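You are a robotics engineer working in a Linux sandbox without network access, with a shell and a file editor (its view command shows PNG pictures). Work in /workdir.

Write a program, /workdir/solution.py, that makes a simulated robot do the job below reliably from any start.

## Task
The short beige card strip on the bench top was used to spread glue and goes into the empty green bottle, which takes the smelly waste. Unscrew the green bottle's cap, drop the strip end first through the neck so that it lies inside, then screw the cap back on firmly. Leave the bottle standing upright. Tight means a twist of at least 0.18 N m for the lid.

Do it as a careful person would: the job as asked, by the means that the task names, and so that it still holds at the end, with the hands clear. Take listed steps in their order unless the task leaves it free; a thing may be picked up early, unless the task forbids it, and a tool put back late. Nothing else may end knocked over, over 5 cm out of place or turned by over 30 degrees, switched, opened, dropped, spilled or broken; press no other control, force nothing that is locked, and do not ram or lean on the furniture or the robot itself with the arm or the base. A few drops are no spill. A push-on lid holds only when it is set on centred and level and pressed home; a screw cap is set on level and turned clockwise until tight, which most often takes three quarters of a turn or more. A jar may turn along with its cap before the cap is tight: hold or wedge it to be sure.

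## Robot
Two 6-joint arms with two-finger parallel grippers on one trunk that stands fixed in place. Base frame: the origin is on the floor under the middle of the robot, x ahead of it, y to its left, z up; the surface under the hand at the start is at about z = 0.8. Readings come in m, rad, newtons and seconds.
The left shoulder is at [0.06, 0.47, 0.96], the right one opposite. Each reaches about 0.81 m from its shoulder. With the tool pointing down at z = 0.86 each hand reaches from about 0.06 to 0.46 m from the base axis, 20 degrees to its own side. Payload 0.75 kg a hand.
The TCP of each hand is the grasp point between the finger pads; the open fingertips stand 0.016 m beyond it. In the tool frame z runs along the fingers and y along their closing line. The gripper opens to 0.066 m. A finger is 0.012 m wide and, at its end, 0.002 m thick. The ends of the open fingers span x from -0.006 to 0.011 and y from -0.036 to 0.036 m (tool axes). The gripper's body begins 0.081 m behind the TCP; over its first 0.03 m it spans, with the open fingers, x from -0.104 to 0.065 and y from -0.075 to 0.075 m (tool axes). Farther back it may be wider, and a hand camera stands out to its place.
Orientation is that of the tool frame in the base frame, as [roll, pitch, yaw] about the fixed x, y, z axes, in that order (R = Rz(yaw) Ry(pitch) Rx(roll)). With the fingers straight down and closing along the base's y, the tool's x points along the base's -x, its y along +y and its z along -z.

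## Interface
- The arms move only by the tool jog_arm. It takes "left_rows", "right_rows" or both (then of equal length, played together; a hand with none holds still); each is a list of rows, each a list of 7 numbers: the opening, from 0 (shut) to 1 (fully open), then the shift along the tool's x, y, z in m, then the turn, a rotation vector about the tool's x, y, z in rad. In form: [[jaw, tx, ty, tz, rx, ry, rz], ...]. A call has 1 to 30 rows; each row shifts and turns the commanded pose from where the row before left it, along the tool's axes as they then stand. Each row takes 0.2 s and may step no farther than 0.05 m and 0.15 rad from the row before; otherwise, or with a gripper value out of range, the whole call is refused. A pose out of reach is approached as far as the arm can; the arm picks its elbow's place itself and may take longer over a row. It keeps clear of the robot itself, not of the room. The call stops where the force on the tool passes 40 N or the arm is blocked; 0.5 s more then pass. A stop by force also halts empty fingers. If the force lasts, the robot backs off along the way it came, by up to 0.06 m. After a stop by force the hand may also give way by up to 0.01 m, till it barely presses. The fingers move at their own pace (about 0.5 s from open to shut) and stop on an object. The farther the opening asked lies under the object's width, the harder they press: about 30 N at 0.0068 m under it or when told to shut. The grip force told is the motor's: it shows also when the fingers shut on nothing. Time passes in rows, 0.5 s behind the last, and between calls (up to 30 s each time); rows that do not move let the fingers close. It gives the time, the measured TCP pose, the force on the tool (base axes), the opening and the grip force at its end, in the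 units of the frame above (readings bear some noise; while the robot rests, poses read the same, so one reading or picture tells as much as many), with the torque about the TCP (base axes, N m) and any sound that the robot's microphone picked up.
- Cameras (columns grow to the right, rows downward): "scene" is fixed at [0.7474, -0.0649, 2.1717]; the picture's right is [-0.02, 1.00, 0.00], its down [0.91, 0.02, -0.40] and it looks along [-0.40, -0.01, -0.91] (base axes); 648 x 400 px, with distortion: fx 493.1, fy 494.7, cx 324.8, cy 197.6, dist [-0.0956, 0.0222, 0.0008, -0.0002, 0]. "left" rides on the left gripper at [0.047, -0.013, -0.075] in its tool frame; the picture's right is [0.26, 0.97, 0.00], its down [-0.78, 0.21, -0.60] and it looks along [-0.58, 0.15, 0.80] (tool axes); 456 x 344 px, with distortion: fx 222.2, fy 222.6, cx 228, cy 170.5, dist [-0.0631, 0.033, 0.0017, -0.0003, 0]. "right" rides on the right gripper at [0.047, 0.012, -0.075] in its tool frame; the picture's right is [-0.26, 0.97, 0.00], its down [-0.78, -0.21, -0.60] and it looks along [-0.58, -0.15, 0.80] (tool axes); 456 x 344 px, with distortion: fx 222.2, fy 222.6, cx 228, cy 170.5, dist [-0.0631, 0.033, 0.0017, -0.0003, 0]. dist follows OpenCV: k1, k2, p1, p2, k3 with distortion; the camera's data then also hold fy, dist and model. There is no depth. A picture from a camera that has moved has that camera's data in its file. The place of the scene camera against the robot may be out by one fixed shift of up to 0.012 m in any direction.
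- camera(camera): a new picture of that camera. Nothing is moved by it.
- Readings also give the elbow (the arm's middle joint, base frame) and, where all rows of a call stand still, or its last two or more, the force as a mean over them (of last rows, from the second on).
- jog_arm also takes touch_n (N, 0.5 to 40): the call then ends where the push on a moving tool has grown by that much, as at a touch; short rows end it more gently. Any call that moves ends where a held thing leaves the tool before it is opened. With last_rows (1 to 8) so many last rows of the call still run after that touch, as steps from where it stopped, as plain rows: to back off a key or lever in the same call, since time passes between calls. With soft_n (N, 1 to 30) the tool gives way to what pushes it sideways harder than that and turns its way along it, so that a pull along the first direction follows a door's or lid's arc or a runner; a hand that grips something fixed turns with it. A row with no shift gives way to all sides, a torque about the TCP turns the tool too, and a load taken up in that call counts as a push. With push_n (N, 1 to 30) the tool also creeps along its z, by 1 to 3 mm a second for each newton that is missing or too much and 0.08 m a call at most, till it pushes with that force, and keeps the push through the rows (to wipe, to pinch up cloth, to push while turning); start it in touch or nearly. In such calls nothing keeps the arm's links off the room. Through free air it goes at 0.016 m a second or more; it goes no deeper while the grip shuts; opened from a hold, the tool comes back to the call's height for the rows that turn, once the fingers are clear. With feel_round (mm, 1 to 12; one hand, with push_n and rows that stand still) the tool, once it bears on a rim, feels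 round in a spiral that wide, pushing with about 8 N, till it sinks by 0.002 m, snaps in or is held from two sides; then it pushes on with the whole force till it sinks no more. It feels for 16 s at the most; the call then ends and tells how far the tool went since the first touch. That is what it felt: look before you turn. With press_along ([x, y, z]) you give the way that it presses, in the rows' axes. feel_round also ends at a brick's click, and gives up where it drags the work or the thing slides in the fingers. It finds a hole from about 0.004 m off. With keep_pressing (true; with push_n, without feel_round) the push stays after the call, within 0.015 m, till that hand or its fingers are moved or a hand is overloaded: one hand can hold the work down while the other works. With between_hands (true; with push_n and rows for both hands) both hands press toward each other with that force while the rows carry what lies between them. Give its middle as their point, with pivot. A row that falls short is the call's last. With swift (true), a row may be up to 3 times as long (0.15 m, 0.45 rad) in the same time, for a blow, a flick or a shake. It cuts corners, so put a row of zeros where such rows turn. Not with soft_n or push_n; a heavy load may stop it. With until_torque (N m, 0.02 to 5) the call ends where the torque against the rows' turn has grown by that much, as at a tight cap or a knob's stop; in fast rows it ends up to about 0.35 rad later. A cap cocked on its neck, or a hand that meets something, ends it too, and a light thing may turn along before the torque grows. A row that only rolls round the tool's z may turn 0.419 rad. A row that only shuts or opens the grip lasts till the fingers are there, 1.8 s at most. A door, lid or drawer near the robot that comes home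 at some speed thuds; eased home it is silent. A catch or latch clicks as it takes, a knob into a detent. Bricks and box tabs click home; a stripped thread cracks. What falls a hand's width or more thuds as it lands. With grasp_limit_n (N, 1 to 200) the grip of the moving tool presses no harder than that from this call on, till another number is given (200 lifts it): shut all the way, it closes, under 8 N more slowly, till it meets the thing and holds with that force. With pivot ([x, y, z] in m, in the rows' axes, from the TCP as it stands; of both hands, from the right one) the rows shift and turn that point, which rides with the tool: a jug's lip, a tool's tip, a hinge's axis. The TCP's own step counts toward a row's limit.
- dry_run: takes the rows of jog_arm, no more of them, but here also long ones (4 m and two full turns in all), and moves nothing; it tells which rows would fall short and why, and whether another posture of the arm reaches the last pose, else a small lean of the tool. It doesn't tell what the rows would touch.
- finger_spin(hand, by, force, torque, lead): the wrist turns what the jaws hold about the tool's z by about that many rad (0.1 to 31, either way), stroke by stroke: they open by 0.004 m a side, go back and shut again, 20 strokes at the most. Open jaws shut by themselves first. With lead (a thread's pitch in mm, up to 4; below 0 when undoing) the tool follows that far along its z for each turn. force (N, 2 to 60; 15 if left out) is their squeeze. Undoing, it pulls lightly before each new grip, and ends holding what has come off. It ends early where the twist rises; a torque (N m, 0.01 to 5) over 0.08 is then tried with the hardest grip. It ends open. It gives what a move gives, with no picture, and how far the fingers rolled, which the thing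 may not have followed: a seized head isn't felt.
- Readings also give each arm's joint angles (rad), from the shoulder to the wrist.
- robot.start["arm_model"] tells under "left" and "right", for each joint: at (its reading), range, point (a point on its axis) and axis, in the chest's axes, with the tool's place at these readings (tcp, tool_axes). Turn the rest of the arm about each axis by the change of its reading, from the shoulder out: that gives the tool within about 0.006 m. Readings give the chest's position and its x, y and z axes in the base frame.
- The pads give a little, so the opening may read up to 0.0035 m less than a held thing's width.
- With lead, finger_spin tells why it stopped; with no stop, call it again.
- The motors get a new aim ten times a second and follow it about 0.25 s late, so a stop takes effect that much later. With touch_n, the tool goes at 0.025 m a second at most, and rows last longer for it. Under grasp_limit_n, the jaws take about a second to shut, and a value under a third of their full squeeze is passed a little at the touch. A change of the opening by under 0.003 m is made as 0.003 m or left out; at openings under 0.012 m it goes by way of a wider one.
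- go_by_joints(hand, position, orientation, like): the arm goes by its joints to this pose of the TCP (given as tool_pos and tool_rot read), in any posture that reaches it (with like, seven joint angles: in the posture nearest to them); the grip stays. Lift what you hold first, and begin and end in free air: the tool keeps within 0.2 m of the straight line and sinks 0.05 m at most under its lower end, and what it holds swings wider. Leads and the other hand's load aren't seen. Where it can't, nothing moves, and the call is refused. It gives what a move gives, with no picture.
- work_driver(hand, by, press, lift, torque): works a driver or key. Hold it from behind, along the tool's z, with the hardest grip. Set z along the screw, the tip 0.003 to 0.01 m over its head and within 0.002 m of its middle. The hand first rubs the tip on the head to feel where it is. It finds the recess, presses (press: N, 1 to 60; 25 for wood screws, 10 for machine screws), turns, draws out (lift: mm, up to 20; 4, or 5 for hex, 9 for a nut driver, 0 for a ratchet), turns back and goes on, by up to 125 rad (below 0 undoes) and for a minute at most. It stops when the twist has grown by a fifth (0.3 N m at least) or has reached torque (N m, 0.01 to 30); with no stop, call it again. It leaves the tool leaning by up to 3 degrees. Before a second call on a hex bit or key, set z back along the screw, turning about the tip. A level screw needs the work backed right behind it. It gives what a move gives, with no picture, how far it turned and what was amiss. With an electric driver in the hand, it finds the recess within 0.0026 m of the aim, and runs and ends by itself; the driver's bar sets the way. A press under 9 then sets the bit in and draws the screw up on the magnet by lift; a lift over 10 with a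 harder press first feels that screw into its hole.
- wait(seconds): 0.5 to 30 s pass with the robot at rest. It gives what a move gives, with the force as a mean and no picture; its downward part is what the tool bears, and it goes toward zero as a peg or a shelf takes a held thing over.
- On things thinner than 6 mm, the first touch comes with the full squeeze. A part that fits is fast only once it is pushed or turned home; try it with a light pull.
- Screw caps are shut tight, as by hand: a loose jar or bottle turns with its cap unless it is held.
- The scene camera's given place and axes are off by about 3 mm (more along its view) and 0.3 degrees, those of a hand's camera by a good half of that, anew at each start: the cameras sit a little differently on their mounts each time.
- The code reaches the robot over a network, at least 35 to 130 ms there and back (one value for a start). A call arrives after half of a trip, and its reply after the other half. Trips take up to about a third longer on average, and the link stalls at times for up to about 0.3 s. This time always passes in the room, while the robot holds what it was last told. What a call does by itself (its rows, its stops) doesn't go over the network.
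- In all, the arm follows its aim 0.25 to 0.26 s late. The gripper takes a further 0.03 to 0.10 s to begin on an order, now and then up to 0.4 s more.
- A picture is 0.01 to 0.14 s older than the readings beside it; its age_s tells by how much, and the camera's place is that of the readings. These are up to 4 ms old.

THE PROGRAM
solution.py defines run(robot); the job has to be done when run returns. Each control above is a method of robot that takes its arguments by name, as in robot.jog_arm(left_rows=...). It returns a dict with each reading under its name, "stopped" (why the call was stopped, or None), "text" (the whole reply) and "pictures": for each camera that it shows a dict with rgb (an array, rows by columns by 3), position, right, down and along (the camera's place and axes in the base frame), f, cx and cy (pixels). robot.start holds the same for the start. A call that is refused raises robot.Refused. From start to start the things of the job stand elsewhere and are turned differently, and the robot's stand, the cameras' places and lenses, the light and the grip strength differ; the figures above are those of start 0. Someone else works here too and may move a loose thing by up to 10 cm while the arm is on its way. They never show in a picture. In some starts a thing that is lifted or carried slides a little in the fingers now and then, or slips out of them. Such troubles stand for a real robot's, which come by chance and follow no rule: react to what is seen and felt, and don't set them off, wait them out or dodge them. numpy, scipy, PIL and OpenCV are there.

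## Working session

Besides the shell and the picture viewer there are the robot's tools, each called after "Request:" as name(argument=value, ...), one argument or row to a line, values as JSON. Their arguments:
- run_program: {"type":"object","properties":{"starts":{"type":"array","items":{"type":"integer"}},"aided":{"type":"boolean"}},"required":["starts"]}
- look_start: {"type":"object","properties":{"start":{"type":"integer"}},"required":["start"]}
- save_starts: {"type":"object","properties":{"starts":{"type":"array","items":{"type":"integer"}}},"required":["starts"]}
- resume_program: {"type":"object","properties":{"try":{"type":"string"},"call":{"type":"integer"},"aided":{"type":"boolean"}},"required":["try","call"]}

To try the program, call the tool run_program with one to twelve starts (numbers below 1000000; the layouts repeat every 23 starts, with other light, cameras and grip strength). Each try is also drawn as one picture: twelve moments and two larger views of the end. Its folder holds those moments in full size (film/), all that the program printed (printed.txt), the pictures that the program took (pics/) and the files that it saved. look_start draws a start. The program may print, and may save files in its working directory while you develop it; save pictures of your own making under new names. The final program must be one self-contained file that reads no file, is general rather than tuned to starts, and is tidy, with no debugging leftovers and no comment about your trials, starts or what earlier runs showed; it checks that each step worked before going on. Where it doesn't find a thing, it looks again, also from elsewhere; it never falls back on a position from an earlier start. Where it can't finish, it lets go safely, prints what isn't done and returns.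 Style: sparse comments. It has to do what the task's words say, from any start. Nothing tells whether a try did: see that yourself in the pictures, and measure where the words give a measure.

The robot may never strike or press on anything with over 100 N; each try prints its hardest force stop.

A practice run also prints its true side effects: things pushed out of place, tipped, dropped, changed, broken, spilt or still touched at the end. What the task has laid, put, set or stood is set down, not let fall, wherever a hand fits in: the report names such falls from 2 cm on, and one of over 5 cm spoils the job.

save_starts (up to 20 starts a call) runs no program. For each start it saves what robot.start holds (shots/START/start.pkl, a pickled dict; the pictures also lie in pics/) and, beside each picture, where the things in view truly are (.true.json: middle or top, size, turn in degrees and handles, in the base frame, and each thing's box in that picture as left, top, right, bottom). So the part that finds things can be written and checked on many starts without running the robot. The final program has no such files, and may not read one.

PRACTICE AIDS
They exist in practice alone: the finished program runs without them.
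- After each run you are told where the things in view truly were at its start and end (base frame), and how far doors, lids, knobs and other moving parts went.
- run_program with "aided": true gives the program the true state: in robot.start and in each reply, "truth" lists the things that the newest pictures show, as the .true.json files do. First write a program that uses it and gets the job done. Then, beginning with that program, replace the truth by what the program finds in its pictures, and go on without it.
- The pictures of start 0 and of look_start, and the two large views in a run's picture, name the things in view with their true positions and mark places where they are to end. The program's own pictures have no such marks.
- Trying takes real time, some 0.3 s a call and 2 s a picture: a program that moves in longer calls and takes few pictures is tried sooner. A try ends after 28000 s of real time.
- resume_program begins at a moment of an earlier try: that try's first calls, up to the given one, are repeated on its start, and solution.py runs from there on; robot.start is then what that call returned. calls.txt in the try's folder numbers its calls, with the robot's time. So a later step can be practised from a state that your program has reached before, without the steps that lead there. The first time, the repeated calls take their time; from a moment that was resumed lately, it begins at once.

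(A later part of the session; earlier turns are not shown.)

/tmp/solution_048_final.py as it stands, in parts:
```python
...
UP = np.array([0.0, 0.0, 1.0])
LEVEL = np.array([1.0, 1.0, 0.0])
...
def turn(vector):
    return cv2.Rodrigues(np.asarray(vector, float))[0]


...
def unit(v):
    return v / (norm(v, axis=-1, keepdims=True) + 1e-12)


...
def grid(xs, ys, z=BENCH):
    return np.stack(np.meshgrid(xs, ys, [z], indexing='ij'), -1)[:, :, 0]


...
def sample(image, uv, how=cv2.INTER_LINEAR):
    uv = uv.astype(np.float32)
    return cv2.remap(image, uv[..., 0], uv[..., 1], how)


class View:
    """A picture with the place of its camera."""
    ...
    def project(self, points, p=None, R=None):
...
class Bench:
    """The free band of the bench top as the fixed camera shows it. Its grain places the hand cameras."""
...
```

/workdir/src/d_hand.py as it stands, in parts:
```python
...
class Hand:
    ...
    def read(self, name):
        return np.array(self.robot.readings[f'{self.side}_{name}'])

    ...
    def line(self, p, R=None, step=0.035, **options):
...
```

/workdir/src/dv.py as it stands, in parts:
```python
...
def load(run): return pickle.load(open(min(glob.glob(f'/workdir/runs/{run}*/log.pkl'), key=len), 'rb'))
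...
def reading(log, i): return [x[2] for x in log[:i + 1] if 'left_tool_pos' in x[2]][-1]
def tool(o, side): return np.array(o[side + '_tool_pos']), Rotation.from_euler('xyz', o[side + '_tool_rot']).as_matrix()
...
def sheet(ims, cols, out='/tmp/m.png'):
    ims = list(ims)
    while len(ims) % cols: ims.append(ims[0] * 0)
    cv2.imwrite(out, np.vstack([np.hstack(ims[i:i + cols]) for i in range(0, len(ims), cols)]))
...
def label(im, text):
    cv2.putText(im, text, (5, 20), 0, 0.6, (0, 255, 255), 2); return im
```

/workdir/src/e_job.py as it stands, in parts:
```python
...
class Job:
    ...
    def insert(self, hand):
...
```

View /workdir/runs/061_start145/film.png

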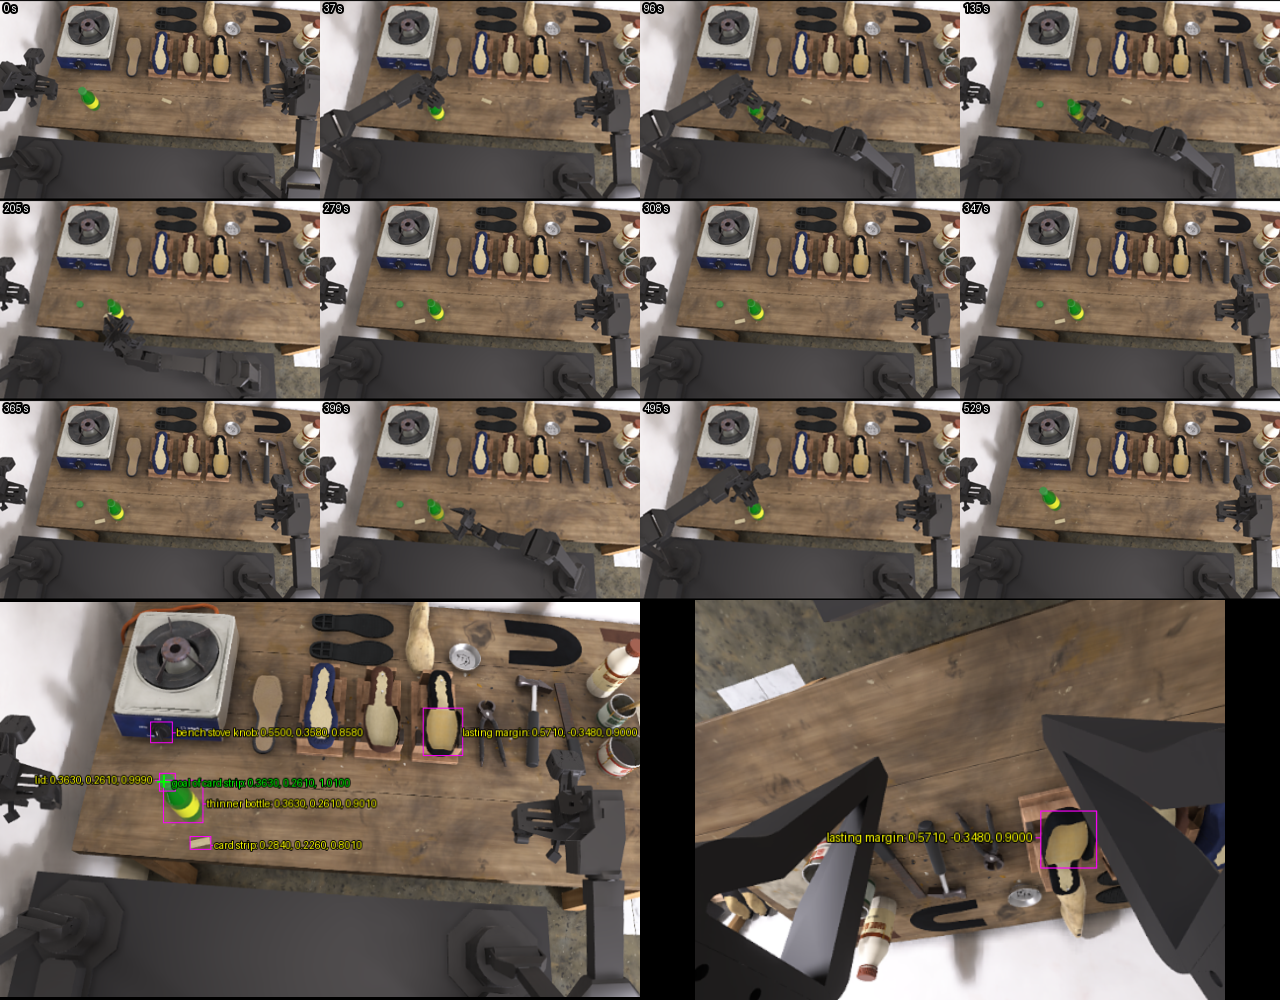

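```bash
cd /workdir && sed -n 160,204p runs/061_start145/out.txt | cut -c1-220; cat > /tmp/t54.py <<'E'
import sys,glob,os,re; sys.path.insert(0,'/workdir/src')
from dv import *
for f in sorted(glob.glob('/workdir/runs/04[4-8]*/log.pkl')+glob.glob('/workdir/runs/057*/log.pkl')+glob.glob('/workdir/runs/061*/log.pkl')):
    run=f.split('/')[-2]
    log=pickle.load(open(f,'rb'))
    L=np.array([o['left_elbow'] for n,k,o in log if 'left_elbow' in o]); Rr=np.array([o['right_elbow'] for n,k,o in log if 'right_elbow' in o])
    b=[(i,o['left_elbow']) for i,(n,k,o) in enumerate(log) if 'blocked' in str(o.get('stopped'))]
    if L[:,1].max()>0.5 or b or Rr[:,1].min()<-0.53: print(run,L[L[:,1].argmax()],L[:,0].min(),Rr[Rr[:,1].argmin()],b[:2])
E
python3 /tmp/t54.py
```

```text
  #104 pic right tle [0.321, 0.138, 0.901] 73 0 rip [0.316, 0.143, 1.041] 141 89 lid [0.362, 0.339, 0.808] -99 0
bottle [0.3436 0.1405 0.8   ] 0.4 [0.3309 0.142  0.7989] [0.3303 0.1412 1.0019] [ 0.2 -0.2  0. ] [0.77 0.79] 71
MOUTH [-1.1 -2.8  1.8]
  r t211 [0.3059 0.1358 1.0489] err [ 1.  -0.2  1. ] [-0.  -0.1 -0.4] F [-0.8  6.2  6.8] gap 0.0174 q [ 1.4  0.6  1.1 -1.   0.9 -2.5]
  r t212 [0.3047 0.1359 1.0502] err [-0.2  0.   2.3] [ 0.2 -0.1  0.3] F [ 3.8 25.5  2.2] gap 0.0174 q [ 1.4  0.6  1.1 -1.   0.8 -2.5]
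  r t215 [0.3052 0.1339 1.0382] err [ 0.3 -2.  -0.6] [-0.4 -0.2  0.1] F [ -2.7 -16.8  -0.2] gap 0.0174 q [ 1.4  0.6  1.1 -1.   0.8 -2.4]
CORNER (0.004, -0.004) [ 2.3 -4.6 -1.5] tle [0.321, 0.137, 0.902] 73 1 rip [0.317, 0.139, 1.022] 140 89 lid [0.362, 0.339, 0.808] -99 0
  r t218 [0.3006 0.14   1.0359] err [ 0.8  0.1 -1. ] [ 0.1  0.1 -0.3] F [ -2.2 -23.5  -2.6] gap 0.0174 q [ 1.4  0.6  1.1 -1.   0.8 -2.4]
CORNER (0.0105, -0.006) [10.  -7.   0.5] tle [0.32, 0.138, 0.902] 73 0 rip [0.312, 0.145, 1.02] 140 90 lid [0.362, 0.339, 0.808] -99 0
  #109 pic right tle [0.32, 0.138, 0.902] 73 0 rip [0.312, 0.145, 1.02] 140 90 lid [0.362, 0.339, 0.808] -99 0
held strip [ 1.   0.5 -1.1] [ 0.3  4.1 -0. ] 0.95 0.95 7
TIP moved [-0.8 -0.4  0.7]
  r t222 [0.3076 0.1346 1.0384] err [-0.  -0.2  1.5] [ 0.  -0.3 -0. ] F [ 4.5 25.7  1.3] gap 0.0174 q [ 1.3  0.5  1.2 -0.9  0.7 -2.3]
CORNER (0.0115, -0.0085, 0.25) [11.2 -6.9  0. ] tle [0.321, 0.138, 0.902] 73 0 rip [0.316, 0.143, 1.02] 141 90 lid [0.362, 0.339, 0.808] -99 0
  r t226 [0.3156 0.1292 1.0312] err [ 0.1  0.7 -0.4] [0.1 0.5 0. ] F [ 2.6 18.3 -0.8] gap 0.0174 q [ 1.3  0.5  1.3 -0.7  0.5 -2.3]
CORNER (0.012, -0.013, 0) [ 12.7 -13.4   0.4] tle [0.321, 0.138, 0.902] 73 0 rip [0.32, 0.14, 1.012] 129 89 lid [0.362, 0.339, 0.808] -99 0
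  r t231 [0.3108 0.1203 1.0198] err [-1.8  0.2  1.4] [-0.2 -0.1  0.2] F [1.6 3.5 5.5] gap 0.0174 q [ 1.3  0.5  1.6 -2.   0.4 -1.1]
CORNER (0.009, -0.019, 0, 0.3, np.float64(-0.003)) [ 10.5 -17.7   1.9] tle [0.321, 0.138, 0.902] 73 0 rip [0.318, 0.135, 1.006] -143 106 lid [0.362, 0.339, 0.808] -99 0
  #113 pic right tle [0.321, 0.138, 0.902] 73 0 rip [0.318, 0.135, 1.006] -143 106 lid [0.362, 0.339, 0.808] -99 0
held strip [-1.2  2.5 -5.3] [-1.   8.4  0.2] 0.93 0.83 2
TIP moved [ 1.4  3.  -4.4]
  r t234 [0.3097 0.1221 1.0532] err [-1.2  1.8 -1.6] [-0.1  0.2  0.2] F [-1.3 -1.3 -8.4] gap 0.0174 q [ 1.3  0.4  1.5 -1.7  0.4 -1.3]
  r t236 [0.2355 0.0496 1.0696] err [ 1.6 -1.   2.9] [ 0.6 -0.   0.3] F [ 2.1 19.  -1. ] gap 0.0174 q [ 1.5  0.2  1.6 -1.3  0.8 -2.1]
  #116 pic right tle [0.321, 0.138, 0.901] 73 0 rip [0.247, 0.056, 1.054] 148 93 lid [0.362, 0.339, 0.808] -99 0
right level innov [-0.3 -1.3 -1.5] [ 0.1 -0.1  0. ] chi 3 [-0.1 -0.1  0.2  1.2 -0.5 -0.9] [ 9.4 -1.1  2.4]
bottle [0.3508 0.1567 0.8   ] 0.47 [0.3295 0.14   0.8008] [0.3289 0.14   1.0038] [ 0.  -0.2 -0. ] [0.32 0.95] 121
  r t240 [0.232  0.115  1.0454] err [-1.  -1.9 -7.3] [-0.6  0.  -0.2] F [  0.2 -21.3  -3.1] gap 0.0174 q [ 1.5  0.5  1.3 -1.2  0.9 -2.2]
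  #118 pic right tle [0.321, 0.138, 0.901] 73 0 rip [0.244, 0.122, 1.031] 146 92 lid [0.362, 0.339, 0.808] -99 0
held strip [-1.2  2.5 -4. ] [-2.1  5.   0.3] 0.94 0.94 8
  r t242 [0.2639 0.0846 1.0572] err [1.9 0.7 2.8] [ 0.5 -0.1 -0.2] F [ 1.6 20.4  0.9] gap 0.0174 q [ 1.5  0.4  1.4 -1.1  0.9 -2.3]
  r t244 [0.2612 0.0844 1.0559] err [-0.8  0.5  1.5] [-0.1  0.1  0.1] F [ 0.9 10.8 -2.7] gap 0.0174 q [ 1.5  0.4  1.4 -1.1  0.9 -2.3]
  #121 pic right tle [0.321, 0.138, 0.901] 73 0 rip [0.273, 0.09, 1.04] 137 88 lid [0.362, 0.339, 0.808] -99 0
bottle [0.3481 0.1518 0.8   ] 0.34 [0.3296 0.1404 0.8005] [0.3288 0.1405 1.0035] [-0.  -0.2 -0. ] [0.31 0.94] 97
  r t245 [0.3035 0.1411 1.0548] err [-1.3  1.6 -3.1] [-0.1 -0.1 -0. ] F [ -4.  -26.3  -5.4] gap 0.0174 q [ 1.4  0.6  1.  -0.9  0.9 -2.5]
  #123 pic right tle [0.321, 0.138, 0.901] 73 0 rip [0.316, 0.146, 1.039] 137 88 lid [0.362, 0.339, 0.808] -99 0
bottle [0.3554 0.1372 0.8   ] 0.52 [0.3298 0.1418 0.8009] [0.3288 0.1405 1.0039] [ 0.4 -0.3  0. ] [0.42 0.78] 74
MOUTH [-0.   0.5 -0. ]
  r t247 [0.3052 0.1397 1.0484] err [0.4 0.2 3.3] [ 0.1  0.1 -0.1] F [ 3.7 27.1  3.2] gap 0.0174 q [ 1.4  0.6  1.  -1.   0.9 -2.5]
  r t248 [0.3057 0.1393 1.0461] err [ 0.9 -0.2  1. ] [ 0.1  0.  -0.2] F [ 3.1 23.7  1.5] gap 0.0174 q [ 1.4  0.6  1.  -1.   0.9 -2.5]
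  r t251 [0.307  0.1375 1.0348] err [ 2.2 -1.9 -1.3] [-0.4 -0.6 -0. ] F [0.9 8.6 7.1] gap 0.0174 q [ 1.4  0.6  1.1 -1.   0.9 -2.5]
CORNER (0.004, -0.004) [ 0.6 -5.1 -0.1] tle [0.324, 0.136, 0.902] 73 2 rip [0.32, 0.143, 1.02] 136 85 lid [0.362, 0.339, 0.808] -99 0
SOUND heard: thud
STOP stopped in row 1 (right hand): the held thing left the tool; the commanded pose is now the measured one
  r t252 [0.3061 0.1373 1.0306] err [ 6.4 -6.2 -3.6] [-0.6 -0.1  0.3] F [0.7 4.6 0.4] gap 0.0 q [ 1.4  0.6  1.1 -1.   0.9 -2.5]
Setback in drop_strip: stopped in row 1 (right hand): the held thing left the tool; the commanded pose is now the measured one
044_start119 [0.0311 0.5479 1.2539] -0.039 [-0.0351 -0.481   1.2509] []
044_start120 [0.0292 0.52   1.26  ] -0.021 [-0.0227 -0.4822  1.2542] []
044_start121 [0.035  0.554  1.2531] -0.0281 [ 0.0112 -0.5059  1.2603] []
044_start124 [0.0241 0.527  1.258 ] -0.0239 [ 0.0029 -0.504   1.2593] []
046_start500002 [0.02   0.5402 1.255 ] -0.0211 [-0.0139 -0.4782  1.257 ] []
047_start500012 [0.0653 0.5199 1.2619] -0.027 [-0.0232 -0.4782  1.2542] []
048_start136 [0.0619 0.5261 1.2611] -0.021 [ 0.0399 -0.503   1.263 ] []
048_start138 [0.025  0.55   1.2531] -0.0229 [ 0.016  -0.5029  1.261 ] []
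057_start140 [0.026  0.541  1.2561] -0.0359 [-0.025  -0.4821  1.254 ] []
057_start142 [0.0301 0.5589 1.2508] -0.035 [ 0.0101 -0.5091  1.2589] []
057_start143 [0.0223 0.5309 1.2571] -0.024 [-0.0269 -0.4801  1.2529] []
057_start144 [0.0351 0.5382 1.2571] -0.034 [ 0.045 -0.501  1.264] []
057_start146 [0.0619 0.51   1.2631] -0.0231 [ 0.0449 -0.5049  1.264 ] []
057_start147 [0.0229 0.5241 1.259 ] -0.023 [ 0.04   -0.5031  1.263 ] []
057_start149 [-0.0182  0.5459  1.2459] -0.0339 [-0.021  -0.4781  1.2551] []
057_start159 [0.0651 0.543  1.2569] -0.019 [-0.019  -0.478   1.2549] []
061_start145 [-0.05    0.5641  1.229 ] -0.0521 [-0.03   -0.4801  1.252 ] [(136, [-0.05, 0.564, 1.2289]), (141, [-0.0501, 0.5631, 1.2299])]
```

```bash
cd /workdir && cat > /tmp/t55.py <<'E'
import sys,glob,os,re; sys.path.insert(0,'/workdir/src')
from dv import *
rows=[]
for f in sorted(sum([glob.glob('/workdir/runs/%s_*/out.txt'%a) for a in sys.argv[1:]],[])):
    run=f.split('/')[-2]; L=open(f,errors='ignore').read().split('\n'); log=None
    for j,l in enumerate(L):
        m=re.match(r'CORNER \(0.004, -0.004\) \[([^\]]*)\] tle \[([^\]]*)\] \S+ (\S+)',l)
        if not m: continue
        log=log or load(run)
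        t=re.match(r'  (\w) t(\d+) \[([^\]]*)\]',L[j-1]); side='left' if t[1]=='l' else 'right'
        i=[i for i,(n,k,o) in enumerate(log) if n=='jog_arm' and '%.0f'%o['time']==t[2]][-1]
        p0,R=tool(reading(log,i-1),side); p1,_=tool(log[i][2],side); c=np.zeros(3)
        for r in log[i][1][side+'_rows']: c+=R@r[1:4]; R=R@turn(r[4:])
        sh=np.array([0.06,0.47 if side=='left' else -0.47,0.96]); ahead=unit((p0-sh)*LEVEL); across=np.sign(sh[1])*np.cross(ahead,UP); B=np.array([across,UP,ahead])*1e3
        est=np.array(m[1].split(),float); rows.append(est)
        print(run[4:],t[1],'est',est,'cmd',(B@c).round(1),'got',(B@(p1-p0)).round(1),'tilt',m[3], 'LOST' if 'STOP' in ''.join(L[j+1:j+4]) else '')
print(np.mean(rows,0),np.std(rows,0))
E
python3 /tmp/t55.py 044 048 057 061; grep -c "held thing left" runs/04[4-8]*/out.txt runs/057*/out.txt | grep -v ':0'
```

```text
start112 r est [ 4.7 -3.2 -1.1] cmd [  0.4 -10.3  -0. ] got [ 1.5 -9.5 -0.9] tilt 0 
start116 r est [ 2.3 -3.6  0.8] cmd [  0.9 -10.1   0. ] got [-0.8 -9.8  0.2] tilt 0 
start118 r est [ 4.  -3.7 -0.3] cmd [  0.3 -32.    3. ] got [ 0.1 -8.7 -0.1] tilt 0 
start119 r est [ 2.2 -1.2  0.2] cmd [  0.4 -36.8   2.3] got [-1.6 -6.6 -0.7] tilt 0 
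start120 r est [ 3.9 -1.6 -0.5] cmd [ -0.2 -41.6   1.4] got [-0.3 -6.3 -0.5] tilt 0 
start121 r est [ 4.4 -5.2  0.9] cmd [  3.4 -11.4  -0.6] got [  0.5 -12.7   0.3] tilt 0 
start122 r est [ 3.3 -7.4  0.3] cmd [  4.6 -35.7   2.9] got [  0.1 -13.1  -0. ] tilt 0 
start123 l est [ 3.  -3.9  0.8] cmd [-0.2 -9.8 -0.6] got [-1.4 -9.7 -0. ] tilt 0 
start124 r est [ 4.  -5.3 -0.6] cmd [ -1.8 -37.2   3.7] got [ -0.  -11.   -0.4] tilt 0 
start125 r est [ 2.5 -4.1  0.5] cmd [  1.7 -34.3   3.1] got [-0.4 -9.3  0.2] tilt 0 
start126 r est [ 5.2 -7.4 -0.2] cmd [  4.2 -38.7   2.4] got [  1.5 -13.5  -0. ] tilt 0 
start127 r est [3.3 1.2 0.7] cmd [ -0.4 -11.5  -1.2] got [-0.4 -0.9  0.8] tilt 0 
start128 r est [ 2.8 -2.9 -0.6] cmd [  0.7 -34.2   3.2] got [-0.4 -7.  -0.6] tilt 0 
start129 r est [ 4.3 -2.9  0.7] cmd [ -0.2 -11.1  -0.4] got [ -0.2 -10.    0.3] tilt 0 
start130 r est [ 4.5 -5.5  0.1] cmd [ -0.3 -36.2   2.9] got [  0.5 -10.8   0.5] tilt 1 
start131 r est [ 2.8 -5.8 -0.8] cmd [ 0.2 -9.7 -0.8] got [ -0.6 -11.4  -1.8] tilt 0 
start132 r est [ 2.5 -4.4  1.6] cmd [  0.2 -37.5   2.5] got [ -2.2 -10.8   0.7] tilt 0 
start133 r est [ 3.  -3.3  0.8] cmd [-0.3 -9.5  0.2] got [-1.6 -8.7  0.9] tilt 0 
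start134 r est [ 3.4 -3.2  0.6] cmd [ -0.3 -35.7   3.3] got [-0.8 -8.4  1.1] tilt 0 
start135 r est [ 2.4 -0.6 -0.2] cmd [ -0.3 -35.1   3.4] got [-1.5 -5.  -0.6] tilt 0 
start136 l est [ 3.5 -4.3  1.1] cmd [ 0.9 -9.4 -0.5] got [ -0.9 -10.    1. ] tilt 0 
start137 r est [ 2.9 -4.3  0.2] cmd [  0.4 -10.9   0.3] got [ -0.6 -11.2   0.3] tilt 0 
start138 r est [ 3.  -4.3  0.8] cmd [ 0.8 -9.   0.1] got [-0.3 -9.3  0.7] tilt 0 
start500012 r est [ 3.1 -3.6 -0.9] cmd [-3.7 -9.4 -0.1] got [-1.2 -9.  -1.4] tilt 0 
start139 r est [ 2.6 -4.7  0.2] cmd [  0.  -10.6  -0.9] got [ -1.2 -11.3  -1. ] tilt 0 
start140 r est [ 4.  -6.5 -1.2] cmd [ -0.4 -14.5  -0.5] got [ -0.2 -12.8  -1. ] tilt 0 
start141 r est [ 3.4 -0.8  2.1] cmd [-0.6 -5.9  0.5] got [-1.1 -3.2  1.9] tilt 1 LOST
start142 r est [ 4.4 -3.8 -1. ] cmd [  0.6 -36.9   3. ] got [ 0.6 -9.7 -1. ] tilt 0 
start143 r est [ 3.8 -3.3 -0.7] cmd [  1.  -36.4   2.8] got [ 0.4 -6.8 -0.8] tilt 0 
start144 r est [ 3.7 -2.8  0.3] cmd [ -0.4 -32.3   3. ] got [-0.7 -5.8  0.3] tilt 0 
start145 r est [ 2.9 -4.3  0.6] cmd [ -0.2 -11.1  -0.6] got [ -1.1 -11.4  -0.2] tilt 1 
start146 l est [ 3.9 -4.8  0.9] cmd [ -0.6 -10.   -0.2] got [ -1.1 -10.8   0.7] tilt 0 
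start147 r est [ 3.2 -1.7  0.9] cmd [  0.8 -11.   -0.1] got [-0.3 -8.7  0.5] tilt 0 
start148 r est [ 4.8 -5.7  0.9] cmd [ -4.2 -14.6  -3. ] got [ -0.3 -11.3  -0.1] tilt 0 
start149 r est [ 3.3 -2.6  1.8] cmd [ 0.  -9.7 -0.3] got [-1.2 -8.4  1. ] tilt 0 
start149 l est [ 4.7 -3.5  0.6] cmd [ 2.6 -9.9 -0.8] got [ 0.9 -9.4  0.1] tilt 0 
start159 l est [ 4.1 -3.6 -1.5] cmd [ 2.  -9.6 -0.1] got [ 0.4 -9.3 -1.4] tilt 0 
start145 r est [ 2.3 -4.6 -1.5] cmd [  0.4 -38.5   2.9] got [ -1.1 -11.9  -1.6] tilt 1 
start145 r est [ 0.6 -5.1 -0.1] cmd [  1.6 -37.7   2.6] got [ -1.8 -11.2  -1. ] tilt 2 LOST
[ 3.4025641  -3.8025641   0.18461538] [0.90227268 1.74877058 0.87340726]
runs/044_start119/out.txt:2
runs/044_start121/out.txt:2
runs/046_start500012/out.txt:4
runs/048_start133/out.txt:1
runs/057_start141/out.txt:2
runs/057_start143/out.txt:3
runs/057_start149/out.txt:2
```

```bash
cd /workdir && for r in 044_start119 044_start121 046_start500012 048_start133 057_start143 057_start149; do echo "== $r"; grep -B3 "^STOP.*held thing left" runs/$r/out.txt | cut -c1-150; done 2>/dev/null | head -60; grep -h "TIP moved" runs/04[4-8]*/out.txt runs/05*/out.txt | tr -d '[]' | awk '{ if ($5<-2 || $3*$3+$4*$4>9) print }'
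```

```text
== 044_start119
  nudge [-0.     -0.     -0.0025] [0.3915 0.0564 0.8204] [ -8.5 -13.7   9.1]
  nudge [0.     0.     0.0073] [0.3915 0.0565 0.8204] [-6.  -9.9  2.9]
  r grip 0 0.0173 6.9 [0.3902 0.0572 0.8215]
STOP stopped in row 4 (right hand): the held thing left the tool; the commanded pose is now the measured one
== 044_start121
  nudge [0.     0.     0.0068] [0.4383 0.0099 0.8171] [-1.5  2.3  3. ]
  l grip 0 0.0207 4.5 [0.439  0.0107 0.8176]
  nudge [0.    0.    0.002] [0.4389 0.0109 0.8176] [-3.2  4.1  2.5]
STOP stopped in row 10 (left hand): the held thing left the tool; the commanded pose is now the measured one
--
  nudge [-0.     -0.     -0.0025] [0.4369 0.0051 0.8192] [-4.2 -6.   5.1]
  nudge [-0.     -0.     -0.0025] [0.4377 0.0058 0.8189] [0.9 5.3 5.7]
  nudge [0.     0.     0.0062] [0.4372 0.0053 0.8186] [ -9.8 -19.3   2.6]
STOP stopped in row 4 (right hand): the held thing left the tool; the commanded pose is now the measured one
== 046_start500012
  r t212 [0.3052 0.1318 1.0421] err [-0.6  0.3  6.5] [ 0.5 -0.3  0.5] F [ 4.1 20.6  4.1] gap 0.0176 q [ 1.3  0.5  1.2 -0.5  0.6 -2.5]
CORNER (0.012, -0.012, 0) [12.9 -5.3  0.2] tle [0.32, 0.136, 0.902] 56 0 rip [0.313, 0.138, 1.028] 141 90 lid [0.366, 0.332, 0.808] -126 0
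SOUND heard: thud
STOP stopped in row 13 (right hand): the held thing left the tool; the commanded pose is now the measured one
--
  l t273 [0.4038 0.2079 0.9209] err [0.2 0.7 0.3] [ 0.3 -0.1  0. ] F [-0.4 -0.2 -9.7] gap 0.0176 q [-0.5  0.1  2.  -0.8  0.7  1.5]
  room [-0.007 -0.016 -0.     0.03 ]
SOUND heard: thud
STOP stopped in row 6 (left hand): the held thing left the tool; the commanded pose is now the measured one
== 048_start133
  nudge [-0.     -0.     -0.0025] [ 0.4908 -0.0299  0.8165] [-11.8 -13.2   7.8]
  nudge [-0.     -0.     -0.0025] [ 0.4915 -0.029   0.8166] [-9.6 -9.7  9.1]
  nudge [0.     0.     0.0064] [ 0.4915 -0.0287  0.8167] [-2.1 -2.7  2. ]
STOP stopped in row 3 (right hand): the held thing left the tool; the commanded pose is now the measured one
== 057_start143
  nudge [0.    0.    0.008] [0.3639 0.0047 0.8188] [ 0.5 -1.1  3.8]
  r grip 0 0.0175 7.4 [0.3652 0.0041 0.8186]
  r t194 [0.3637 0.0023 0.8378] err [-1.5 -1.9 -0.8] [-0.8  0.2  0.1] F [-0.4 -1.6 -9.8] gap 0.0175 q [ 0.9  0.7  1.3  0.4  0.9 -1.1]
STOP stopped in row 9 (right hand): the held thing left the tool; the commanded pose is now the measured one
--
  nudge [-0.     -0.     -0.0025] [ 0.3697 -0.0205  0.8186] [-1.6 -3.6 14.6]
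  nudge [0.    0.    0.008] [ 0.3696 -0.0205  0.8187] [-2.1 -3.3  4.9]
  r grip 0 0.0178 5.1 [ 0.3706 -0.0208  0.8188]
STOP stopped in row 7 (right hand): the held thing left the tool; the commanded pose is now the measured one
== 057_start149
held strip [-0.9  2.  -3.6] [-1.6 11.1  0.2] 0.99 0.99 13
TIP moved [0.7 1.  0.8]
SOUND heard: thud
STOP stopped in row 12 (right hand): the held thing left the tool; the commanded pose is now the measured one
TIP moved -1.1  0.2 -2.1
TIP moved -0.8  0.4 -2.3
TIP moved  0.9 -3.3 -1.2
TIP moved  0.6 -3.7  0. 
TIP moved  0.5 -2.5 -2.2
TIP moved -0.2 -2.3 -2.7
TIP moved  2.  -0.5 -2.4
TIP moved -0.2 -1.9 -3. 
TIP moved -1.3  0.6 -2.7
TIP moved  3.2 -1.1  1.3
```

```bash
cd /workdir && for r in 046_start500012 057_start149 057_start141; do echo "== $r"; grep -m1 -B22 "^STOP.*held thing left" runs/$r/out.txt | grep -v "^  #\|^bottle" | cut -c1-170; done
```

```text
== 046_start500012
  r t190 [0.2955 0.1377 1.062 ] err [ 0.2 -1.8 -0.5] [-0.3  0.1  0.2] F [ -3.9 -23.9  -5.9] gap 0.0176 q [ 1.4  0.6  1.  -0.9  0.9 -2.6]
MOUTH [-0.9 -0.6  0.8]
  r t192 [0.2976 0.1398 1.0513] err [1.8 0.2 2. ] [ 0.2 -0.1 -0.2] F [0.5 5.4 6.7] gap 0.0176 q [ 1.4  0.6  1.  -0.9  0.9 -2.6]
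  r t193 [0.2946 0.1382 1.0508] err [-1.2 -1.4  1.5] [ 0.1  0.1 -0.1] F [ 4.8 26.4  2.8] gap 0.0176 q [ 1.4  0.6  1.  -0.9  0.9 -2.6]
  r t195 [0.2954 0.1397 1.0459] err [-0.4  0.2 -3.3] [-0.2  0.1 -0.3] F [ -5.5 -21.3  -4.3] gap 0.0176 q [ 1.4  0.6  1.  -0.9  0.9 -2.6]
  r t196 [0.2952 0.1407 1.0521] err [-0.6  1.1  2.8] [0.2 0.1 0.2] F [-0.8  1.3 -6.9] gap 0.0176 q [ 1.4  0.6  1.  -0.9  0.9 -2.6]
  r t197 [0.296  0.1396 1.0503] err [0.2 0.1 1. ] [0.1 0.2 0.2] F [ 4.2 28.2  2.9] gap 0.0176 q [ 1.4  0.6  1.  -0.9  0.9 -2.6]
  r t200 [0.2974 0.14   1.0382] err [ 1.5  0.4 -2. ] [-0.1 -0.4 -0.3] F [2.1 5.5 5.1] gap 0.0176 q [ 1.4  0.6  1.  -0.9  0.9 -2.5]
CORNER (0.004, -0.004) [ 2.7 -5.9  1.3] tle [0.32, 0.135, 0.901] 56 0 rip [0.312, 0.141, 1.026] 143 91 lid [0.366, 0.332, 0.808] -126 0
  r t202 [0.2913 0.1435 1.0397] err [ 1.  -0.4  0.5] [-0.2  0.3  0. ] F [ -2.8 -21.2  -3.4] gap 0.0176 q [ 1.4  0.6  1.  -0.9  0.9 -2.6]
CORNER (0.011, -0.005) [10.  -4.7  0.1] tle [0.319, 0.136, 0.902] 56 1 rip [0.306, 0.145, 1.027] 143 90 lid [0.366, 0.332, 0.808] -126 0
held strip [1.9 1.7 2. ] [-4.  -1.1 -0. ] 0.87 0.87 7
TIP moved [ 0.3 -0.   0.5]
  r t208 [0.2962 0.1374 1.0432] err [-1.1 -0.6  2.8] [ 0.5 -0.2 -0.3] F [ 4.8 24.9  3.3] gap 0.0176 q [ 1.4  0.5  1.1 -0.8  0.8 -2.5]
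CORNER (0.012, -0.007, 0.25) [12.5 -4.1 -0.8] tle [0.32, 0.136, 0.902] 56 0 rip [0.308, 0.141, 1.03] 145 91 lid [0.366, 0.332, 0.808] -126 0
  r t212 [0.3052 0.1318 1.0421] err [-0.6  0.3  6.5] [ 0.5 -0.3  0.5] F [ 4.1 20.6  4.1] gap 0.0176 q [ 1.3  0.5  1.2 -0.5  0.6 -2.5]
CORNER (0.012, -0.012, 0) [12.9 -5.3  0.2] tle [0.32, 0.136, 0.902] 56 0 rip [0.313, 0.138, 1.028] 141 90 lid [0.366, 0.332, 0.808] -126 0
SOUND heard: thud
STOP stopped in row 13 (right hand): the held thing left the tool; the commanded pose is now the measured one
== 057_start149
right level innov [-0.3 -0.8 -1.1] [0.2 0.4 0.1] chi 3 [ 0.2  0.3  0.  -2.9  1.  -0.8] [11.7  9.3  0.1]
  r t208 [0.2607 0.1076 1.0582] err [ 0.4  0.1 -1.2] [-0.2  0.2 -0.1] F [ -0.8 -18.6  -2.6] gap 0.0176 q [ 1.5  0.4  1.4 -1.1  0.8 -2.2]
held strip [-1.2  2.2 -4.3] [ 0.2 10.3 -0. ] 1.0 0.99 11
  r t211 [0.2784 0.0654 1.0577] err [-0.6  0.6  1.3] [ 0.4 -0.1  0.4] F [ 3.  19.9  0.2] gap 0.0176 q [ 1.4  0.3  1.4 -0.9  0.9 -2.4]
  r t213 [0.3245 0.1181 1.0594] err [ 0.7 -0.5 -2.4] [-0.6 -0.  -0.2] F [ -4.9 -22.8  -6.2] gap 0.0176 q [ 1.4  0.6  1.  -0.8  1.  -2.6]
MOUTH [-2.1 -3.4  1.9]
  r t214 [0.3254 0.1188 1.0477] err [0.2 0.  0.6] [-0.3  0.2  0.1] F [0.3 4.4 6.1] gap 0.0176 q [ 1.4  0.6  1.  -0.8  1.  -2.6]
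  r t217 [0.3267 0.1194 1.0394] err [1.6 0.7 1.3] [ 0.4 -0.2 -0. ] F [0.5 3.3 6.2] gap 0.0176 q [ 1.4  0.6  1.1 -0.8  0.9 -2.5]
CORNER (0.004, -0.004) [ 3.3 -2.6  1.8] tle [0.333, 0.116, 0.901] 175 0 rip [0.33, 0.122, 1.023] 138 89 lid [0.363, 0.335, 0.808] 4 0
  r t219 [0.3219 0.1225 1.0364] err [ 1.7 -0.5  1.3] [ 0.1 -0.4 -0.4] F [ -2.2 -18.9  -1.6] gap 0.0176 q [ 1.4  0.6  1.1 -0.9  1.  -2.5]
CORNER (0.0105, -0.007) [ 8.6 -5.5  0.9] tle [0.332, 0.116, 0.902] 175 0 rip [0.326, 0.125, 1.021] 140 90 lid [0.363, 0.335, 0.808] 4 0
held strip [-0.9  2.  -3.6] [-1.6 11.1  0.2] 0.99 0.99 13
TIP moved [0.7 1.  0.8]
SOUND heard: thud
STOP stopped in row 12 (right hand): the held thing left the tool; the commanded pose is now the measured one
== 057_start141
  r t127 [ 0.2961 -0.0128  0.9177] err [ 1.4 -1.   0.3] [-0.1 -0.3 -0.2] F [ -0.4  -2.9 -10. ] gap 0.0173 q [ 1.1  0.3  1.7  0.1  0.6 -0.2]
  room [0.03 0.03 0.03 0.03]
  r t133 [0.2242 0.0079 1.0741] err [ 2.1 -0.7  2. ] [ 0.3  0.1 -0.3] F [ 2.2 15.8  0.5] gap 0.0175 q [ 1.5  0.1  1.8 -1.3  0.9 -2.1]
right level innov [-0.4 -2.3 -1.6] [-0.3 -0.1 -0.1] chi 7 [-0.2 -0.2 -0.1  1.4 -1.5 -3.5] [-0.1 -3.2 -2.6]
  r t137 [0.2299 0.0814 1.0552] err [-1.1  0.2 -3. ] [-0.2  0.3  0. ] F [ -1.6 -20.   -3.9] gap 0.0175 q [ 1.5  0.4  1.5 -1.2  0.9 -2.1]
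held strip [-3.3  2.2 -1.5] [ 0.4  7.9 -0.1] 1.0 0.99 23
  r t140 [0.2514 0.0432 1.06  ] err [-0.4  0.9  3.1] [ 0.5 -0.1  0.3] F [ 2.9 19.8  0.4] gap 0.0175 q [ 1.5  0.3  1.5 -1.   0.9 -2.3]
  r t142 [0.2942 0.096  1.0595] err [-0.6 -1.2 -4.5] [-0.4  0.1 -0. ] F [ -4.9 -22.9  -5.5] gap 0.0175 q [ 1.4  0.5  1.2 -0.9  1.  -2.5]
MOUTH [-1.6 -3.6  1.4]
  r t143 [0.2963 0.0986 1.051 ] err [0.5 1.3 1.9] [ 0.1  0.1 -0.1] F [-0.7 -2.1  3.4] gap 0.0175 q [ 1.4  0.5  1.2 -1.   0.9 -2.4]
  r t144 [0.2967 0.0965 1.0507] err [ 0.9 -0.8  1.6] [ 0.1 -0.1 -0.2] F [ 4.  24.9  2.6] gap 0.0175 q [ 1.4  0.5  1.2 -1.   0.9 -2.4]
  r t146 [0.2956 0.0972 1.0465] err [-0.2 -0.1 -2.7] [-0.4  0.1  0.3] F [-1.7 -0.1  3.7] gap 0.0175 q [ 1.4  0.5  1.2 -1.   0.9 -2.4]
  r t148 [0.2973 0.0984 1.0432] err [1.5 1.1 3. ] [ 0.1 -0.5  0.2] F [0.8 8.4 7.3] gap 0.0175 q [ 1.4  0.5  1.2 -1.   0.9 -2.4]
CORNER (0.004, -0.004) [ 3.4 -0.8  2.1] tle [0.316, 0.098, 0.902] -169 1 rip [0.314, 0.104, 1.022] 133 87 lid [0.367, 0.341, 0.808] 28 0
SOUND heard: thud, thud, thud
STOP stopped in row 10 (right hand): the held thing left the tool; the commanded pose is now the measured one
```

```bash
cd /workdir && cat > /tmp/t56.py <<'E'
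import sys,glob,os,re; sys.path.insert(0,'/workdir/src')
from dv import *
for run in ['044_start119','044_start121','048_start138','057_start142','057_start149','057_start159','057_start144']:
    log=load(run); print(run)
    for i,(n,k,o) in enumerate(log):
        if n=='jog_arm' and 'left_rows' in k and o['left_elbow'][1]>0.52: print('  ',i,round(o['time']),np.round(o['left_elbow'],3),np.round(o['left_tool_pos'],3),np.round(o['left_joint angles'],1),o['left_finger_gap'])
E
python3 /tmp/t56.py | head -50; ls shots | wc -l; cat > /tmp/t57.py <<'E'
import sys,glob,os,re; sys.path.insert(0,'/workdir/src')
from dv import *
ims=[]
for s in range(23):
    st=pickle.load(open(f'/workdir/shots/{s}/start.pkl','rb')); v=View(st['pictures']['scene']); b=Bench(v)
    ys=np.arange(0.3,0.9,0.002); xs=np.arange(0.2,0.5,0.002)
    im=sample(v.rgb,v.project(grid(xs[::-1],ys[::-1])))[...,::-1].astype(np.uint8).copy()
    for y in (0.5,0.6,0.7): cv2.line(im,(int((0.9-y)/0.002),0),(int((0.9-y)/0.002),12),(0,0,255),1)
    ims.append(label(im,'%d %.3f'%(s,b.front)))
sheet(ims,5)
E
python3 /tmp/t57.py
```

```text
044_start119
   106 220 [0.01  0.538 1.254] [0.285 0.245 1.078] [ 0.9 -0.5  0.   2.1 -0.3  1.  -1.8] 0.0659
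   107 223 [0.031 0.548 1.254] [0.228 0.166 1.074] [ 1.2 -0.5  0.   2.2 -0.4  0.8 -2.4] 0.0659
044_start121
   214 450 [0.019 0.527 1.258] [0.293 0.224 1.093] [ 1.  -0.4  0.   2.  -0.3  1.  -1.9] 0.0659
   215 453 [0.038 0.535 1.258] [0.223 0.141 1.092] [ 1.2 -0.4  0.   2.1 -0.4  0.8 -2.6] 0.0659
   239 522 [0.013 0.541 1.254] [0.279 0.23  1.1  ] [ 1.  -0.5  0.   2.  -0.3  1.  -1.9] 0.0659
   240 526 [0.035 0.554 1.253] [0.211 0.154 1.097] [ 1.3 -0.5  0.   2.1 -0.4  0.8 -2.6] 0.0659
048_start138
   111 228 [0.01  0.537 1.254] [0.283 0.238 1.084] [ 0.9 -0.5  0.   2.1 -0.2  1.  -2. ] 0.0659
   112 230 [0.025 0.55  1.253] [0.236 0.178 1.082] [ 1.2 -0.5  0.   2.1 -0.3  0.8 -2.6] 0.0659
057_start142
   93 202 [0.011 0.547 1.252] [0.273 0.229 1.089] [ 1.  -0.5  0.   2.1 -0.3  1.  -1.8] 0.0658
   94 204 [0.03  0.559 1.251] [0.222 0.17  1.087] [ 1.2 -0.5  0.   2.2 -0.4  0.8 -2.4] 0.0658
057_start149
   116 249 [-0.018  0.546  1.246] [0.205 0.327 1.044] [ 0.8 -0.6  0.   2.1  0.   1.5  0. ] 0.0398
057_start159
   101 206 [0.065 0.543 1.257] [0.207 0.185 1.069] [ 1.6 -0.4  0.   2.3 -1.2  1.1 -2. ] 0.0175
057_start144
   133 282 [0.018 0.532 1.257] [0.288 0.223 1.09 ] [ 1.  -0.4  0.   2.  -0.3  1.  -2. ] 0.0659
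   134 284 [0.035 0.538 1.257] [0.234 0.154 1.09 ] [ 1.2 -0.4  0.   2.1 -0.4  0.8 -2.6] 0.0659
100
```

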